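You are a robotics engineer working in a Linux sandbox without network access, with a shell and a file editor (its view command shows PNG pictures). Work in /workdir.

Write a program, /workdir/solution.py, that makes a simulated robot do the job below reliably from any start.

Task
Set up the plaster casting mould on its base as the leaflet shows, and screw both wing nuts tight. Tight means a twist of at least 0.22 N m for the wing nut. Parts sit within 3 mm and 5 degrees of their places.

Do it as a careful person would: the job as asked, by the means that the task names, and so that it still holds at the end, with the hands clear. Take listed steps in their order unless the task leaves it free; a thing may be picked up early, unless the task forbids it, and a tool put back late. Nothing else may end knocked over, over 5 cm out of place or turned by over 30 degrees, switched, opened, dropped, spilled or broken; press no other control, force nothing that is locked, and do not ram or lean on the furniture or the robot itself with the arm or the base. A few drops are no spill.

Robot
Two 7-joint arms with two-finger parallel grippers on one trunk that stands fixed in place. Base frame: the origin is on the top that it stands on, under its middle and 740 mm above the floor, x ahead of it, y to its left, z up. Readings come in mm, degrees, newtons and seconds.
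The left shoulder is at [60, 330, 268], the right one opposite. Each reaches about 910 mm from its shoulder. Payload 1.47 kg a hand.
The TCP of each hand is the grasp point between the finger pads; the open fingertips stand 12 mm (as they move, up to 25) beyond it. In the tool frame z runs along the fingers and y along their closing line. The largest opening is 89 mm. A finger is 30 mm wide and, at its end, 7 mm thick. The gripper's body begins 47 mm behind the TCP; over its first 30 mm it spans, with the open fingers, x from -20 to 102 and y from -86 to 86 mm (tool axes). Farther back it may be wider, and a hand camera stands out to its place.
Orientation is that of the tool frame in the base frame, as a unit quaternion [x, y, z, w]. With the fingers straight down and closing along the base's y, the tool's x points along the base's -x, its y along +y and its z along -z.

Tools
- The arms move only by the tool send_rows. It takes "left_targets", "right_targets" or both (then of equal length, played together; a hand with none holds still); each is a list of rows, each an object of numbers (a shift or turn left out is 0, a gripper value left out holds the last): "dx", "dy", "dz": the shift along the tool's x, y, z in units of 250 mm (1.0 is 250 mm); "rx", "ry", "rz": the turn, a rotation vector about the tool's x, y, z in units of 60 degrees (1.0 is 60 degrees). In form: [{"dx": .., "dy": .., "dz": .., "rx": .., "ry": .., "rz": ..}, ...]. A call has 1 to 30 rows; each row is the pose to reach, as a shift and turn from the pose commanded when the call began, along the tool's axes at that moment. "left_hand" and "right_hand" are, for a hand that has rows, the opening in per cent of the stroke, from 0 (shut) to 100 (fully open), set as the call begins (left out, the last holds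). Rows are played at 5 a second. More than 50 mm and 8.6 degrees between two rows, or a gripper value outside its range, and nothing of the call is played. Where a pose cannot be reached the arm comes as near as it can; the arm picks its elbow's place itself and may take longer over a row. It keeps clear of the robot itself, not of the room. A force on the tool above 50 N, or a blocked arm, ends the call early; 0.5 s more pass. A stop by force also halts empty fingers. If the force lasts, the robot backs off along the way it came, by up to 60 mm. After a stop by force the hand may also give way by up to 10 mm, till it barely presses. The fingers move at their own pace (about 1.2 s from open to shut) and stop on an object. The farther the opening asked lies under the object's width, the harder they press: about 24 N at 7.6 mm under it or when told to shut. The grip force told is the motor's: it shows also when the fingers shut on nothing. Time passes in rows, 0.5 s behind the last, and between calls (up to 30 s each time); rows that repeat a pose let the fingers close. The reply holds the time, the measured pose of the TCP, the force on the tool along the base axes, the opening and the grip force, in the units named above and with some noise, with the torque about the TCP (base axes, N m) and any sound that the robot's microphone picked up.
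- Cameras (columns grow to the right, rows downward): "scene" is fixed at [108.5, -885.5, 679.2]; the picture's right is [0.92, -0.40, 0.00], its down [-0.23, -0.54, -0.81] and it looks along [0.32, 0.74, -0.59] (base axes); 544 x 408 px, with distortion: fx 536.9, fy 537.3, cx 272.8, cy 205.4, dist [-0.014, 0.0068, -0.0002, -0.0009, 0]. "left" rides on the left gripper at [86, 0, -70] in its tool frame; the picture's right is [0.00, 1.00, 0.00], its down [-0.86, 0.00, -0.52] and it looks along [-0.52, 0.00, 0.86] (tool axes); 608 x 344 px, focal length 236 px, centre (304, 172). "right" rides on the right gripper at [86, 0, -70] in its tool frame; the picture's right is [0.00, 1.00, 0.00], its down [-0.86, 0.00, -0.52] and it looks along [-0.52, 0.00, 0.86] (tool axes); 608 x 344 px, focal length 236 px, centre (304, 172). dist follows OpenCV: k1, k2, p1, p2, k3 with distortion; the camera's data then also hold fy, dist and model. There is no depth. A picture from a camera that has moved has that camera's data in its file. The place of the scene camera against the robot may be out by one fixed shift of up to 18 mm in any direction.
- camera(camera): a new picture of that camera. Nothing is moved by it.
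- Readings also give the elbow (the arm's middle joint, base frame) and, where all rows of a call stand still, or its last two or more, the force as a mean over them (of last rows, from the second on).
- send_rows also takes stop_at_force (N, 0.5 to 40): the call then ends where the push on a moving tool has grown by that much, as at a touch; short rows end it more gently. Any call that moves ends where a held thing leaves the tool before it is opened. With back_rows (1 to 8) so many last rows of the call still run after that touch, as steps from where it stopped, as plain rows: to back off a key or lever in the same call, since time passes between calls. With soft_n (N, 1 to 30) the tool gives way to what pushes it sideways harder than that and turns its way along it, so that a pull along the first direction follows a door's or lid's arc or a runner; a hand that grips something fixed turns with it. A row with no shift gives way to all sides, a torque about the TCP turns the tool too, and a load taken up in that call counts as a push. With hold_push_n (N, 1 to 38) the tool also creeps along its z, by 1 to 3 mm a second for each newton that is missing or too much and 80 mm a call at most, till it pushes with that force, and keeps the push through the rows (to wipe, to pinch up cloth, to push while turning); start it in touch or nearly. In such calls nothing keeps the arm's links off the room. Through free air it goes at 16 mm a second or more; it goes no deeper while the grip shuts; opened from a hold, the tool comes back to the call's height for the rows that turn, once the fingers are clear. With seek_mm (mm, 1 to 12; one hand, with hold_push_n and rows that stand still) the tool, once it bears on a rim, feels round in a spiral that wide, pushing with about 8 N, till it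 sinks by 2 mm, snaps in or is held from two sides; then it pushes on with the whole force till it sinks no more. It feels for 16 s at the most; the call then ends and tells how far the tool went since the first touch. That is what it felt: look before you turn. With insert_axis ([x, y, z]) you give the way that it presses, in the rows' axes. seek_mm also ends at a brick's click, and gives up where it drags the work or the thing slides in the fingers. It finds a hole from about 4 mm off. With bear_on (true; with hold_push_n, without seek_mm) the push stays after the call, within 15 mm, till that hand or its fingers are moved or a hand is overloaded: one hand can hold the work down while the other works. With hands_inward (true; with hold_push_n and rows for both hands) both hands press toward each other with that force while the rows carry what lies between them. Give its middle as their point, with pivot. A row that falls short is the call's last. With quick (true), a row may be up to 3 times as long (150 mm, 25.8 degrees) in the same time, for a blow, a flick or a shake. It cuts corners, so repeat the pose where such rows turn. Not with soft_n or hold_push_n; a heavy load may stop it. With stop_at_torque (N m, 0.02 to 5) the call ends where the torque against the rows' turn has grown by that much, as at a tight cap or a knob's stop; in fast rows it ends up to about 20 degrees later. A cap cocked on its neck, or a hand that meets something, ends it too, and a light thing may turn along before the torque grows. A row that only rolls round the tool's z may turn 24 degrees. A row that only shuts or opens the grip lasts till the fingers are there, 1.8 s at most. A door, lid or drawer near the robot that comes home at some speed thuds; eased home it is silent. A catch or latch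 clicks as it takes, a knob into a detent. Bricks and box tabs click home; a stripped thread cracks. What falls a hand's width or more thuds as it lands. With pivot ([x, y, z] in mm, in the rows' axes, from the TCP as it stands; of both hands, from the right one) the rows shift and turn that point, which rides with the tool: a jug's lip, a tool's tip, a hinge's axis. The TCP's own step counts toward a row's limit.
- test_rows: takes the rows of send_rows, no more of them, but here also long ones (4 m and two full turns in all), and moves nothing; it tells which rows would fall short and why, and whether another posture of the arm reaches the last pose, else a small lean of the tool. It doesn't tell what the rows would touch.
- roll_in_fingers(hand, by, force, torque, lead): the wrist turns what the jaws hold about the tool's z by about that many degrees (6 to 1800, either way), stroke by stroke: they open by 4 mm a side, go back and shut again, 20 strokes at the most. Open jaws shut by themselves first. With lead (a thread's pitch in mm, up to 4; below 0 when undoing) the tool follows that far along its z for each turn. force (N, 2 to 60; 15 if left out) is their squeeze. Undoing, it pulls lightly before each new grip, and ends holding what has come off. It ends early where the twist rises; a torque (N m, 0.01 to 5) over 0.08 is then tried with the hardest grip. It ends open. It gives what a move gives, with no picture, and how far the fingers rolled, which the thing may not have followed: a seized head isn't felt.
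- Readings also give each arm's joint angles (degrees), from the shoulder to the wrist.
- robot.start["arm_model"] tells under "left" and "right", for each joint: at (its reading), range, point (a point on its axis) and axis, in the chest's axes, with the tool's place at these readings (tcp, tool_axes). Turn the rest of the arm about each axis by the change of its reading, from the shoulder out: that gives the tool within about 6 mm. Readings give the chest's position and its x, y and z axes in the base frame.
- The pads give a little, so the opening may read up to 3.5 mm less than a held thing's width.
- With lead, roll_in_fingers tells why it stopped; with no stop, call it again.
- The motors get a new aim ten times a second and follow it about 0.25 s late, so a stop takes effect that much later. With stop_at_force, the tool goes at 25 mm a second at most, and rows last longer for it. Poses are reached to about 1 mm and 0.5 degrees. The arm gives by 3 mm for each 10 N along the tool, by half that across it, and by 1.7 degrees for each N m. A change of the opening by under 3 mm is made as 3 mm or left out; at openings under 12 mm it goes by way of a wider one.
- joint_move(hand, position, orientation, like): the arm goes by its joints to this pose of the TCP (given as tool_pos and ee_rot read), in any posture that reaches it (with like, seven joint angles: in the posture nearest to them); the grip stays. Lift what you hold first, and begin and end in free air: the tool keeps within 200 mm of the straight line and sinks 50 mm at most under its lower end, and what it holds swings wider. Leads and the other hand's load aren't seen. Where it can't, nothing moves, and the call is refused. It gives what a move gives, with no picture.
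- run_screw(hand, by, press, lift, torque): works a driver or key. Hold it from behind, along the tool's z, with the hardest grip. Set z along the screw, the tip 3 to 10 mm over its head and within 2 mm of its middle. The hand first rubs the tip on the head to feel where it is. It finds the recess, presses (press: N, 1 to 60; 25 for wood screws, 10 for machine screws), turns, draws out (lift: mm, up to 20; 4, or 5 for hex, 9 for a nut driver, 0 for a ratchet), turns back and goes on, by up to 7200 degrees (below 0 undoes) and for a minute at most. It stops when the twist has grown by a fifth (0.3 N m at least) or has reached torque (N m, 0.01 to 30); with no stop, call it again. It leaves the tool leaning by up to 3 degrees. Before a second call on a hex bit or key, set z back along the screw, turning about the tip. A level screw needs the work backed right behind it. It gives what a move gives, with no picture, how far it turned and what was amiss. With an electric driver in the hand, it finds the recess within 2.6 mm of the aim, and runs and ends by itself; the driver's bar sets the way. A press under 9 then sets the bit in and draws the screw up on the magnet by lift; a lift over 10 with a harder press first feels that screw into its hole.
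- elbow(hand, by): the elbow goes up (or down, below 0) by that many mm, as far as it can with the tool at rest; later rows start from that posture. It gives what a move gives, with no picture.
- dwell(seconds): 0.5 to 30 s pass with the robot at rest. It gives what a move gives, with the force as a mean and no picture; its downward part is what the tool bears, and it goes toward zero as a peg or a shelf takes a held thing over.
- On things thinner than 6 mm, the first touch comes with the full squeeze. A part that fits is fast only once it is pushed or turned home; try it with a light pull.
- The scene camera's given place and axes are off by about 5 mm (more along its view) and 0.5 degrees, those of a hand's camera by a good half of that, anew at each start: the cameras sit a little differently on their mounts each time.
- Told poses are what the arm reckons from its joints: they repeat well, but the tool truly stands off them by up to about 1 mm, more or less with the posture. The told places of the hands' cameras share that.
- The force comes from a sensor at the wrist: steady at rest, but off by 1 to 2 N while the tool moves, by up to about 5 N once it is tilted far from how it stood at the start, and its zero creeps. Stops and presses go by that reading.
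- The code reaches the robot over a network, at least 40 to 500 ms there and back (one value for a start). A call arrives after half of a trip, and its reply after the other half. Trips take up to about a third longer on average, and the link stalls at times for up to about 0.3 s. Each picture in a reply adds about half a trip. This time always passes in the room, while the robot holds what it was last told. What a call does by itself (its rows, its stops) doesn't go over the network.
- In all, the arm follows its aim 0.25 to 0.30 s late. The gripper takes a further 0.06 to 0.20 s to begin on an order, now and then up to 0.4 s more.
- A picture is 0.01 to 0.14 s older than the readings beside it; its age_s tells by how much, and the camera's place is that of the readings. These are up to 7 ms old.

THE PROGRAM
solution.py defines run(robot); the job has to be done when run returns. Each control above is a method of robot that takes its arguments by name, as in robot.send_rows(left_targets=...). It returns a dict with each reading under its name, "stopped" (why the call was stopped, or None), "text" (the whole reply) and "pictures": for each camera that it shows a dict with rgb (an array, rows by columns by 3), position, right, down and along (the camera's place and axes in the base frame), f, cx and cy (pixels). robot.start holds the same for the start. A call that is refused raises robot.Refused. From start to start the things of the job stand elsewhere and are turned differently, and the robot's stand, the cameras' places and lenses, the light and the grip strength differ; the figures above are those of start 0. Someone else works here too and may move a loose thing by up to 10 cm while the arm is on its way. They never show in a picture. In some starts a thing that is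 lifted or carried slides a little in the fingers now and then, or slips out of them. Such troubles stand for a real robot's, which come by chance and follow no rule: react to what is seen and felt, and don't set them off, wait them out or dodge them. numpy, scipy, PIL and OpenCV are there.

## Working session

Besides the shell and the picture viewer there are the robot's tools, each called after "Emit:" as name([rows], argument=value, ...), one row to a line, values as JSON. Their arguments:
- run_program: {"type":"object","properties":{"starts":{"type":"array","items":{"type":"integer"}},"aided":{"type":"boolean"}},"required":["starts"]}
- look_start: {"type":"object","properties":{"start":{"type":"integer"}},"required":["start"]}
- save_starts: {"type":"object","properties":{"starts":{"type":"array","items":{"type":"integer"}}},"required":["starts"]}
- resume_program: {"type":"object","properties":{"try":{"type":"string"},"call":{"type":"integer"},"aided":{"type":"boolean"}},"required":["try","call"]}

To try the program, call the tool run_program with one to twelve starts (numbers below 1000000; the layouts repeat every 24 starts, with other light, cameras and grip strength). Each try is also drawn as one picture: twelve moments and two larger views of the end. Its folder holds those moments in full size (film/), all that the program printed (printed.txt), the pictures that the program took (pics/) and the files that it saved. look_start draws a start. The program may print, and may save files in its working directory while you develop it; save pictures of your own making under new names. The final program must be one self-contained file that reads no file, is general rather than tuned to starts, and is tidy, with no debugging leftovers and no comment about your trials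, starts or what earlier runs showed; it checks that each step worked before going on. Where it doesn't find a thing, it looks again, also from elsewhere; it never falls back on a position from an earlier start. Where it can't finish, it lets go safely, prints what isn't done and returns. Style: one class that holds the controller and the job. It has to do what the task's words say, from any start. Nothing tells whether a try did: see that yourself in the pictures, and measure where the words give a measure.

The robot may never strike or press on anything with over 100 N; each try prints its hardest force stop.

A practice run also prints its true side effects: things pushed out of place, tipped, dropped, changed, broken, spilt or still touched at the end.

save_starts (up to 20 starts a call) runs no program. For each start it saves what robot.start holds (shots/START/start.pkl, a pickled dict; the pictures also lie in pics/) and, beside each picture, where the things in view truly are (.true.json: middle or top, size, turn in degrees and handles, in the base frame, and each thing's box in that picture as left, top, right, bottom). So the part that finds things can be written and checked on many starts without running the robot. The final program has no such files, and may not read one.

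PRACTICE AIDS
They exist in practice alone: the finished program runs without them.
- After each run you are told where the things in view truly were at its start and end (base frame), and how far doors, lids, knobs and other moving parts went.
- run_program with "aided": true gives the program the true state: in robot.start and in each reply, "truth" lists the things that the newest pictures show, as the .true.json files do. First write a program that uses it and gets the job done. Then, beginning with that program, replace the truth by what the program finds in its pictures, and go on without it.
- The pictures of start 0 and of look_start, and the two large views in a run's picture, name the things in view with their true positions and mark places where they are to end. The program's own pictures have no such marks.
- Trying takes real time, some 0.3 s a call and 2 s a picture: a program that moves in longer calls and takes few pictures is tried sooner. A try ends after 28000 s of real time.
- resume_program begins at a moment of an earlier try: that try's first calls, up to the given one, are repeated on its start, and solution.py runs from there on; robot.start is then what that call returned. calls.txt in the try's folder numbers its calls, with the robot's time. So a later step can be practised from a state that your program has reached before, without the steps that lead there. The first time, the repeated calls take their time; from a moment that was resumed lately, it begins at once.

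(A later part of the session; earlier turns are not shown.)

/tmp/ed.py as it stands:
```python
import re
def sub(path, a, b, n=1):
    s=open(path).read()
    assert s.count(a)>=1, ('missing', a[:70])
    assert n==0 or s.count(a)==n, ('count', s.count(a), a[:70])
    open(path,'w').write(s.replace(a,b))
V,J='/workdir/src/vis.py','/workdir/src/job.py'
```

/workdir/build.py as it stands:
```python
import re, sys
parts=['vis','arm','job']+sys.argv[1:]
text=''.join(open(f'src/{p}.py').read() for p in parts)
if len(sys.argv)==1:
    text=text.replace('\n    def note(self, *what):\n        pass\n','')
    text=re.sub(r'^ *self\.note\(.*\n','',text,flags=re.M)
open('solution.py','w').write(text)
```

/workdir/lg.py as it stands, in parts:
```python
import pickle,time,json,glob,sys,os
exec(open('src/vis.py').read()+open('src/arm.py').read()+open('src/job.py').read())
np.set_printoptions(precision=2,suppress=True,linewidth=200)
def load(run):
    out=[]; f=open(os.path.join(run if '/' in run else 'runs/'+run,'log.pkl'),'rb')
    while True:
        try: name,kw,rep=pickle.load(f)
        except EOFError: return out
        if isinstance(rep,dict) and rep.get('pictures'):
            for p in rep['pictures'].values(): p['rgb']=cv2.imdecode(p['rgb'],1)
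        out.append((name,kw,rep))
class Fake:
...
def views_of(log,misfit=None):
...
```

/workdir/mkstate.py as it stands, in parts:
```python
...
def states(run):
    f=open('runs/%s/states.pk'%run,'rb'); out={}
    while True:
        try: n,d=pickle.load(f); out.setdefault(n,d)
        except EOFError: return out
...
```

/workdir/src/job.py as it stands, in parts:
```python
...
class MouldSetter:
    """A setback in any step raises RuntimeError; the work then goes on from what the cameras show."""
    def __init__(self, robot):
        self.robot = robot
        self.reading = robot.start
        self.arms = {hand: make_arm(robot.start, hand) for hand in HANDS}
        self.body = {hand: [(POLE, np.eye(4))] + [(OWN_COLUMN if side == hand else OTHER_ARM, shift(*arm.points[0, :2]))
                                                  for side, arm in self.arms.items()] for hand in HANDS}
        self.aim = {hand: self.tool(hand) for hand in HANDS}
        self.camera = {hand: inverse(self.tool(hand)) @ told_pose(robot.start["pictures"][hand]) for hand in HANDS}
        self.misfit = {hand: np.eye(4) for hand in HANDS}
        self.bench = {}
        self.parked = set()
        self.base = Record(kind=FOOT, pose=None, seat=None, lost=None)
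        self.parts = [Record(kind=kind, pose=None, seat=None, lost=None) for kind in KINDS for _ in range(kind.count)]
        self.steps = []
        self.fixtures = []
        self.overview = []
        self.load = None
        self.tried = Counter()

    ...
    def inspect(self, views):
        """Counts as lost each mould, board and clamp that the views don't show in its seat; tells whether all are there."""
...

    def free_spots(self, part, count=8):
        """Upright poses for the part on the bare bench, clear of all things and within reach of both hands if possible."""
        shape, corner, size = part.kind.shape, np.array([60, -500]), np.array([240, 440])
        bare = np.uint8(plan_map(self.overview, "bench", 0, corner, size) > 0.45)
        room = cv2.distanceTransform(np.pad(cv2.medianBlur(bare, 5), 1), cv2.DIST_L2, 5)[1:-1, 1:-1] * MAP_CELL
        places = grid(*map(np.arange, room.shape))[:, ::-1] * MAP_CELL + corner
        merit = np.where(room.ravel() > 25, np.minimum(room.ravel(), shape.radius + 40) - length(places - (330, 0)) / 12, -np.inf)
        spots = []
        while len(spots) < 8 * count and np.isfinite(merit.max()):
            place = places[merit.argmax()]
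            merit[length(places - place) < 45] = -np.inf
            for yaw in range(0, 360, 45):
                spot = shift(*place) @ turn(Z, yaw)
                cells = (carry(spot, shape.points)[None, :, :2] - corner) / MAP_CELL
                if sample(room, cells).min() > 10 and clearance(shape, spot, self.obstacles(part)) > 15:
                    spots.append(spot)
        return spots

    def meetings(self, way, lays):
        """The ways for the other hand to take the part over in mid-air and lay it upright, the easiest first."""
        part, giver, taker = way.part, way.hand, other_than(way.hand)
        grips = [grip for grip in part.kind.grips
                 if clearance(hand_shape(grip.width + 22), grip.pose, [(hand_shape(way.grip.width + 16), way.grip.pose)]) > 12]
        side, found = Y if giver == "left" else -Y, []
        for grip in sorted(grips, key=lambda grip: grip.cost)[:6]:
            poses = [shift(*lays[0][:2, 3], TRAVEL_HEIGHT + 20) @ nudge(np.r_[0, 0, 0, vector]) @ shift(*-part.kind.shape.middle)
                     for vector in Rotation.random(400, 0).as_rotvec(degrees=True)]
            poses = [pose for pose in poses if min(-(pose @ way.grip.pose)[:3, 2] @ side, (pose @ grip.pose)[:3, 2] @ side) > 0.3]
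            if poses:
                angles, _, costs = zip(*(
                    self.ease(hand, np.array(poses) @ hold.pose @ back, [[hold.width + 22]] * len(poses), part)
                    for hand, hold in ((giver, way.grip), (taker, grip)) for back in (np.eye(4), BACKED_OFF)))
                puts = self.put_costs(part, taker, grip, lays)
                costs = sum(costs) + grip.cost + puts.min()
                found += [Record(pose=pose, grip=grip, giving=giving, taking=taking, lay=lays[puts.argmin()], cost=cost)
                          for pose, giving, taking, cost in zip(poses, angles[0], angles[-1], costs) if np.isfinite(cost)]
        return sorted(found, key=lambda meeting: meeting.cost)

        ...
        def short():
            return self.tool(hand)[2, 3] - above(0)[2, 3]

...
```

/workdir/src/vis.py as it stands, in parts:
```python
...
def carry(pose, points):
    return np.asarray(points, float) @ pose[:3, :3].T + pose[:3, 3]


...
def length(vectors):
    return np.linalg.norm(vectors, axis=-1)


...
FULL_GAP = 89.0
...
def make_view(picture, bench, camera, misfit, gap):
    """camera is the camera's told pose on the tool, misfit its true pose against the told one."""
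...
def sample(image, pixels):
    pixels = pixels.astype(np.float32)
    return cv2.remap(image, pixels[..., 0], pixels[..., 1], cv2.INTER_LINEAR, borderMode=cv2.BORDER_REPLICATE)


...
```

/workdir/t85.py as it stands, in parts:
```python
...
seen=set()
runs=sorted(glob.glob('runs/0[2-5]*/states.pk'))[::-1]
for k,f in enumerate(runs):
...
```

View /tmp/m.png

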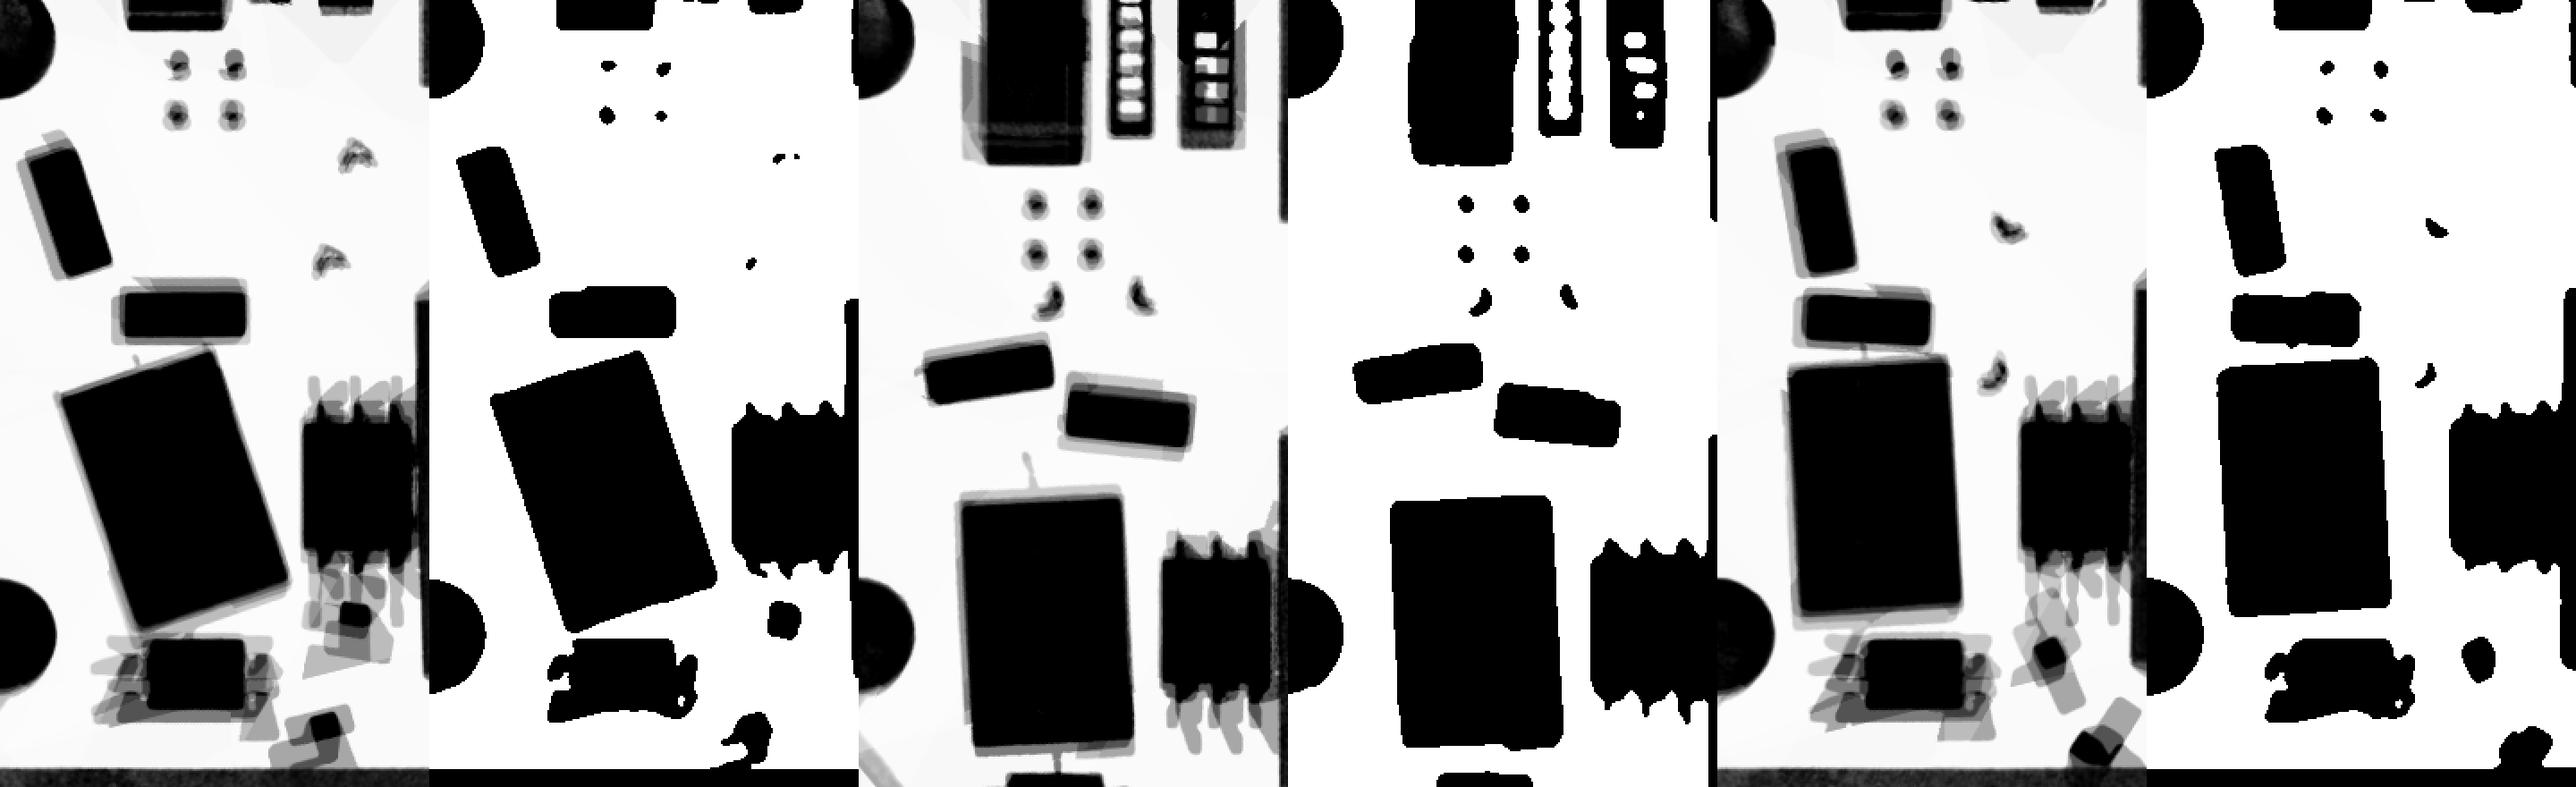

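```bash
cd /workdir; sed -n 52,58p runs/053_start181/log.txt | cut -c1-200;  sed -n 116,136p runs/053_start181/log.txt | cut -c1-200; python - <<'EOF'
from lg import *
log=load('053_start181'); n=0
for name,kw,rep in log[1:]:
    if isinstance(rep,str): continue
    n+=1
    if 56<=n<=64 and 'right_tool_pos' in rep: print(n,name,rep['right_tool_pos'],rep['right_finger_gap'],rep['right_wrist_force'],rep['stopped'])
    if name=='camera' and 55<n<165:
        print(n,[(t['name'][:6],t['centre'],t['yaw'],t['tilt']) for t in rep['truth'] if 'pink' in t['name']])
EOF
```

```text
#156 CONFIRM blue mould [ 0.4 -0.8  1.2 -0.  -0.3  0.1] q0.73 t 395.7
TAKE pink mould right grip [-0.  0. 31.  0. -0.  0.] gap 69 cost 12.2 #156
#161 FIND pink mould [369.3 188.6   0.  135.2] tilt0 0.66 [0.65 0.42]
#161    follow [369.3 188.5  19.  135.2] 0.00 pink mould [0.66 0.65 0.42]
TAKE pink mould right grip [ 45.  -0.  -7. 180.   0.  -0.] gap 69 cost 2.2 #161
#164    follow [366.5 191.   19.  135.6] 0.02 pink mould [0.86 0.86 0.6 ]
#166 FIND pink mould [359.3 196.3  19.  136.2] tilt180 0.64 [0.64 0.34]
#256 FIND pink mould [369.3 188.6   6.9 135. ] tilt6 0.93 [0.93 0.93]
TAKE pink mould left grip [-43.   0.  -6. 180.   0.  10.] gap 60 cost 3.7 #256
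#260    follow [370.7 187.   25.8 134.9] 0.00 pink mould [0.9  0.9  0.67]
#262    follow [370.7 186.7  25.8 135. ] -0.00 pink mould [0.91 0.91 0.43]
#266 HANDOVER 104 cost 16.4
#269 held [-0.9 -0.1 -0.1 -0.  -0.1 -0. ]
   REFUSED joint_move it found no way there; nothing moved
#280 held [ 0.7 -0.  -0.1  0.  -0.1 -0. ]
#282 held [ 0.  0. -0.  0. -0. -0.]
TAKE pink mould right grip [  0.  -0.  31.   0.  -0. 180.] gap 69 cost 14.0 #286
#290 FIND pink mould [369.7 189.7   0.  -45.7] tilt0 0.66 [0.65 0.48]
#290    follow [368.7 188.7   0.  -44.4] 0.00 pink mould [0.66 0.65 0.48]
#292 FIND pink mould [371.5 189.3   0.  -46.3] tilt0 0.51 [0.51 0.47]
#292    follow [371.5 189.3   0.  -46.3] 0.07 pink mould [0.51 0.51 0.47]
#299 held [ 0.  -1.6  0.   0.  -0.   0.9]
#299    follow [ 256.9 -169.1    0.   108.7] -0.00 base [0.79 0.77 0.77]
#301 held [ 1.6 -0.6 -0.1  0.  -0.   0.8]
#301    follow [ 257.2 -168.9    0.1  108.6] -0.04 base [0.7  0.7  0.47]
#303 peck short 3.7 [-0.4, -0.4, -1.3]
#307    follow [ 256.9 -168.5    0.2  108.6] 0.00 base [0.81 0.81 0.81]
#307 CONFIRM pink mould [-3.9  3.2  5.8  0.   0.   0.2] q0.17 t 893.6
56 joint_move [369.7, 188.4, 210.1] 46.4 [0.0, 0.3, -1.6] None
58 [('pink b', [370.0, 188.0, 194.0], 135.0, 180)]
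59 send_rows [369.3, 188.3, 84.8] 46.4 [0.1, 0.3, -1.4] None
60 [('pink b', [370.0, 188.0, 69.0], 135.0, 180)]
61 send_rows [369.2, 188.6, 49.4] 46.4 [-0.6, 0.5, -1.4] None
62 send_rows [369.3, 188.9, 39.7] 46.4 [-0.1, 0.3, 0.0] stopped in row 9 (right hand): the force on the tool changed by as much as was asked; the commanded pose now lies on the row's line, as far along as the tool got
63 send_rows [369.3, 189.0, 39.7] 60.8 [-0.2, 0.2, 0.0] None
64 send_rows [369.0, 188.4, 209.9] 60.8 [-0.7, 0.4, -0.4] None
68 [('pink b', [370.0, 188.0, 17.0], 135.0, 174)]
70 [('pink b', [370.0, 188.0, 17.0], 135.0, 174)]
80 [('pink b', [370.0, 188.0, 17.0], 135.0, 174)]
89 [('pink b', [370.0, 188.0, 17.0], 135.0, 174)]
91 [('pink b', [370.0, 188.0, 17.0], 135.0, 174)]
95 [('pink b', [370.0, 188.0, 17.0], 135.0, 174)]
97 [('pink b', [370.0, 188.0, 17.0], 135.0, 174)]
105 []
108 []
110 []
118 [('pink b', [370.0, 188.0, 17.0], 135.0, 174)]
129 [('pink b', [370.0, 188.0, 17.0], 135.0, 174)]
131 [('pink b', [370.0, 188.0, 17.0], 135.0, 174)]
139 [('pink b', [370.0, 188.0, 17.0], 135.0, 174)]
141 [('pink b', [370.0, 188.0, 17.0], 135.0, 174)]
148 [('pink b', [370.0, 188.0, 17.0], 135.0, 174)]
150 [('pink b', [370.0, 188.0, 17.0], 135.0, 174)]
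156 [('pink b', [370.0, 188.0, 17.0], 135.0, 174)]
161 [('pink b', [370.0, 188.0, 17.0], 135.0, 174)]
164 [('pink b', [370.0, 188.0, 17.0], 135.0, 174)]
```

```bash
cd /workdir; cat > t87.py <<'EOF'
from t48 import *
import inspect,textwrap
src=open('src/job.py').read(); a=src.index('    def free_spots'); b=src.index('    def meetings')
def variant(th,room):
    g={}; exec(textwrap.dedent(src[a:b]).replace('> 0.45','> %g'%th).replace('.min() > 10','.min() > %g'%room),globals(),g); return g['free_spots']
F=[variant(0.45,10),variant(0.7,10),variant(0.7,14)]
seen=set()
for f in sorted(glob.glob('runs/0[2-5]*/states.pk'))[::-1]:
    run=os.path.dirname(f); s=int(run.split('start')[1])%24
    if s in seen or s%2!=int(sys.argv[1]): continue
    try:
        st=pickle.load(open(f,'rb'))[1]; job,V=views_of(short(run,20),st['misfit'])
        assert len(V)>=6 and V[0].truth and V[0].hand=='left' and V[0].n<6
    except Exception as e: continue
    seen.add(s)
    job.overview=V[:6]
    for p,(p.pose,p.seat,p.lost) in zip([job.base,*job.parts],st['parts']): pass
    job.fixtures=[(globals()[a],b) for a,b in st['fixtures']]
    knobs=np.array([t['centre'] for v in V[:6] for t in v.truth if 'knob' in t['name']])
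    out=[]
    for part in (job.parts[0],job.parts[2],job.parts[5],job.parts[9]):
        o=[]
        for fn in F:
            S=fn(job,part)
            d=min([length(carry(sp,part.kind.shape.points)[:,None,:2]-knobs[:,:2]).min() for sp in S],default=999) if len(knobs) else 999
            o.append('%2d/%3d'%(len(S),d))
        out.append(' '.join(o))
    print('%2d'%s,' | '.join(out),flush=True)
EOF
(timeout 560 python t87.py 0 > /tmp/a0 2>&1 & timeout 560 python t87.py 1 > /tmp/a1 2>&1; wait); cat /tmp/a0 /tmp/a1 | cut -c1-140; python - <<'EOF'
from t48 import *
print([t for n,k,r in short('runs/053_start181',20) if n=='camera' for t in r['truth'] if 'knob' in t['name']][:1])
EOF
```

```text
22 26/ 10 20/ 21 20/ 21 | 32/ 17 14/ 23 12/ 28 | 62/ 13 40/ 24 28/ 24 | 68/ 65 64/ 54 64/ 54
16 50/ 14 30/ 20 20/ 55 | 36/ 13 22/ 18 14/ 39 | 54/ 13 38/ 18 20/ 27 | 68/ 38 68/ 53 68/ 53
10 46/ 22 46/ 22 38/ 22 | 42/ 15 20/ 53 12/ 66 | 52/ 15 28/ 36 22/ 36 | 66/ 51 64/ 52 64/ 52
18 64/ 77 64/ 74 64/ 74 | 64/ 47 64/ 49 66/ 49 | 64/ 36 64/ 30 64/ 30 | 64/166 64/159 64/159
12 64/ 12 54/ 42 42/ 42 | 64/ 11 58/ 38 54/ 38 | 68/ 22 64/ 25 64/ 25 | 64/ 94 64/ 46 64/ 46
 8 64/ 19 58/ 24 48/ 33 | 64/ 11 64/ 21 52/ 30 | 64/ 11 64/ 27 64/ 27 | 64/ 50 64/ 53 64/ 53
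 6 53/ 33 44/ 37 40/ 77 | 56/ 13 40/ 35 32/ 82 | 64/ 13 64/ 26 54/ 57 | 64/149 64/145 64/145
20 64/ 19 64/ 18 56/ 44 | 64/ 19 58/ 30 52/ 38 | 64/ 13 64/ 35 64/ 35 | 64/122 64/119 64/119
 4 64/ 17 64/ 14 60/ 22 | 66/ 11 64/ 25 64/ 27 | 66/ 23 64/ 25 64/ 29 | 64/112 64/ 83 64/ 83
 2 64/  8 58/ 25 46/ 25 | 64/ 12 62/ 15 48/ 29 | 64/ 13 64/ 26 64/ 26 | 70/ 54 64/ 45 64/ 45
 0 64/ 11 52/ 16 40/ 18 | 66/  7 62/ 28 58/ 28 | 64/ 15 64/ 18 64/ 24 | 64/ 82 64/ 75 64/ 75
14 64/ 13 64/ 19 64/ 22 | 64/ 16 64/ 21 64/ 23 | 66/ 14 64/ 33 64/ 33 | 64/ 43 64/ 49 64/ 49
19 32/ 25 22/ 43 12/ 43 | 38/ 13 26/ 75 24/ 75 | 58/ 13 44/ 18 32/ 28 | 64/151 64/132 64/132
13 48/  7 32/ 18 26/ 21 | 44/ 11 32/ 37 28/ 37 | 56/ 11 46/ 37 38/ 37 | 64/ 69 64/ 61 64/ 61
 7 64/ 10 64/ 19 58/ 19 | 66/ 18 64/ 21 64/ 25 | 64/ 22 66/ 23 64/ 23 | 64/ 75 64/ 64 64/ 64
 5 64/ 19 66/ 18 64/ 18 | 64/ 13 64/ 19 58/ 19 | 66/ 13 68/ 13 64/ 20 | 64/ 54 64/ 52 64/ 52
11 42/ 21 43/ 22 27/ 59 | 46/ 13 32/ 19 26/ 37 | 64/ 13 64/ 19 51/ 20 | 64/165 64/130 64/130
 9 64/ 23 64/ 22 56/ 22 | 64/ 19 64/ 17 50/ 25 | 66/ 21 66/ 25 66/ 25 | 64/102 64/ 60 64/ 60
21 42/ 12 30/ 29 28/ 29 | 52/ 15 42/ 25 36/ 25 | 64/ 15 65/ 27 55/ 27 | 64/ 56 64/ 52 64/ 52
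17 64/ 15 64/ 18 64/ 25 | 66/ 13 64/ 19 64/ 25 | 68/ 13 66/ 20 66/ 25 | 64/ 44 64/ 47 64/ 47
15 67/ 15 68/ 15 64/ 21 | 66/ 12 64/ 28 66/ 28 | 64/ 10 66/ 22 66/ 28 | 64/140 64/134 64/134
 3 56/  9 46/ 19 42/ 21 | 64/ 18 66/ 19 56/ 20 | 66/ 19 64/ 25 64/ 26 | 64/144 64/126 64/126
 1 68/ 13 64/ 15 66/ 19 | 66/ 11 64/ 15 58/ 29 | 66/ 17 64/ 19 64/ 26 | 64/142 64/ 95 64/ 95
23 64/ 17 66/ 23 64/ 22 | 66/ 12 64/ 16 56/ 18 | 66/ 16 64/ 16 64/ 24 | 64/151 64/126 64/126
[{'name': 'dimmer knob', 'centre': [320.0, 240.0, 7.0], 'size': [21.0, 21.0, 14.0], 'yaw': -90.0, 'tilt': 0, 'foot_top_z': [0.0, 14.0]}]
```

```bash
cd /workdir; python - <<'EOF'
exec(open('/tmp/ed.py').read())
sub(J,'"bench", 0, corner, size) > 0.45)','"bench", 0, corner, size) > 0.7)')
sub(J,'sample(room, cells).min() > 10 and','sample(room, cells).min() > 12 and')
EOF
cat > t88.py <<'EOF'
from t48 import *
# inspect scores at every logged inspection of full runs
for f in sorted(glob.glob('runs/0[45]*/states.pk'))[::-1][int(sys.argv[1])::2][:22]:
    run=os.path.dirname(f); S=[]; fh=open(f,'rb')
    while True:
        try: S.append(pickle.load(fh))
        except EOFError: break
    if '053_start175' in run: S=[s for s in S if s[0]==119]
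    n,st=S[-1]
    log=short(run,2000); cnt=0; keep=[log[0]]; cams=[]
    for i,r in enumerate(log[1:],1):
        cnt+=not isinstance(r[2],str)
        if r[0]=='camera' and n-13<=cnt<=n: cams.append(i)
    job=MouldSetter(Fake(log)); job.bench=st['bench']; job.misfit=st['misfit']
    V=[make_view(log[i][2]['pictures'][h],job.bench[h],st['camera'][h],job.misfit[h],FULL_GAP) for i in cams for h in [log[i][1]['camera']]]
    for p,(p.pose,p.seat,p.lost) in zip([job.base,*job.parts],st['parts']): pass
    job.fixtures=[(globals()[a],b) for a,b in st['fixtures']]
    job.note=lambda w,s,sc: print(run[5:],len(V),np.array(sc),flush=True)
    job.inspect(V)
EOF
(timeout 560 python t88.py 0 > /tmp/a0 2>&1 & timeout 560 python t88.py 1 > /tmp/a1 2>&1; wait); cat /tmp/a0 /tmp/a1 | cut -c1-140
```

```text
053_start190 6 [0.94 0.9 ]
053_start184 6 [0.91 0.89]
053_start178 6 [0.92 0.88]
052_start190 6 [0.94 0.91]
052_start184 6 [0.91 0.89]
051_start7301 6 [0.94 0.89 0.79]
047_start258 6 [0.91 0.86 0.87 0.73 0.79 0.71 0.75 0.79 0.84]
047_start247 6 [0.83 0.85 0.87 0.79 0.75 0.73 0.75 0.82 0.81]
044_start180 6 [0.9  0.86 0.82 0.88 0.76 0.78 0.76 0.81 0.82]
044_start178 6 [0.91 0.87 0.79 0.8  0.87 0.79 0.8  0.84 0.84]
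044_start176 6 [0.91 0.86 0.8  0.88 0.8  0.78 0.8  0.84 0.84]
044_start174 6 [0.82 0.85 0.74 0.73 0.84 0.74 0.7  0.84 0.84]
043_start164 6 [0.87 0.82 0.79 0.75 0.85 0.75 0.75 0.82 0.83]
043_start162 6 [0.9  0.87 0.77 0.79 0.86 0.78 0.75 0.82 0.83]
043_start160 6 [0.9  0.85 0.9  0.8  0.8  0.77 0.77 0.85 0.84]
042_start150 6 [0.81 0.73 0.83 0.75 0.74 0.7  0.73 0.84 0.82]
042_start139 6 [0.91 0.89 0.8  0.8  0.9  0.8  0.78 0.82 0.84]
042_start136 6 [0.88 0.8  0.79 0.89 0.81 0.79 0.78 0.84 0.85]
042_start133 6 [0.91 0.88 0.8  0.9  0.77 0.76 0.78 0.82 0.82]
042_start131 6 [0.9  0.88 0.83 0.77 0.74 0.76 0.71 0.84 0.81]
042_start125 6 [0.89 0.88 0.9  0.8  0.83 0.79 0.81 0.84 0.86]
040_start129 6 [0.71 0.87 0.79 0.77 0.85 0.76 0.73 0.84 0.85]
053_start187 6 [0.91 0.89]
053_start181 6 [0.91 0.9 ]
053_start175 6 [0.83]
052_start187 6 [0.91 0.9 ]
052_start181 6 [0.91 0.92]
050_start7301 6 [0.95 0.91 0.8 ]
047_start253 6 [0.91 0.86 0.9  0.77 0.81 0.77 0.79 0.82 0.85]
044_start181 6 [0.89 0.87 0.79 0.9  0.81 0.76 0.78 0.83 0.84]
044_start179 6 [0.81 0.86 0.83 0.76 0.74 0.74 0.71 0.83 0.82]
044_start177 6 [0.88 0.89 0.87 0.79 0.8  0.78 0.73 0.86 0.85]
044_start175 6 [0.61 0.83 0.66 0.64 0.73 0.6  0.69 0.61 0.71]
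043_start165 6 [0.91 0.88 0.87 0.83 0.78 0.78 0.78 0.84 0.83]
043_start163 6 [0.83 0.86 0.77 0.72 0.86 0.77 0.71 0.81 0.82]
043_start161 6 [0.91 0.87 0.89 0.8  0.77 0.76 0.79 0.81 0.82]
042_start172 6 [0.87 0.84 0.73 0.83 0.73 0.73 0.69 0.83 0.81]
042_start142 6 [0.91 0.88 0.85 0.78 0.9  0.79 0.79 0.84 0.83]
042_start137 6 [0.91 0.88 0.83 0.9  0.83 0.82 0.81 0.86 0.84]
042_start135 6 [0.89 0.86 0.7  0.8  0.75 0.74 0.7  0.8  0.81]
042_start132 6 [0.89 0.86 0.74 0.82 0.89 0.76 0.77 0.8  0.82]
042_start127 6 [0.76 0.82 0.7  0.77 0.86 0.69 0.76 0.84 0.81]
040_start130 6 [0.87 0.78 0.77 0.79 0.87 0.76 0.78 0.81 0.82]
040_start128 6 [0.88 0.79 0.78 0.84 0.78 0.75 0.77 0.82 0.83]
```

```bash
cd /workdir; python build.py; awk 'length>130' solution.py; grep -n "note" solution.py; wc -l solution.py; python -c "import solution"; python -m pyflakes solution.py 2>&1 | head; md5sum solution.py; cp solution.py final_054.py; cp -r src src_ctx13
```

```text
1709 solution.py
python3.13: No module named pyflakes
84b9c5ecae98ea0230735ca798009231  solution.py
```

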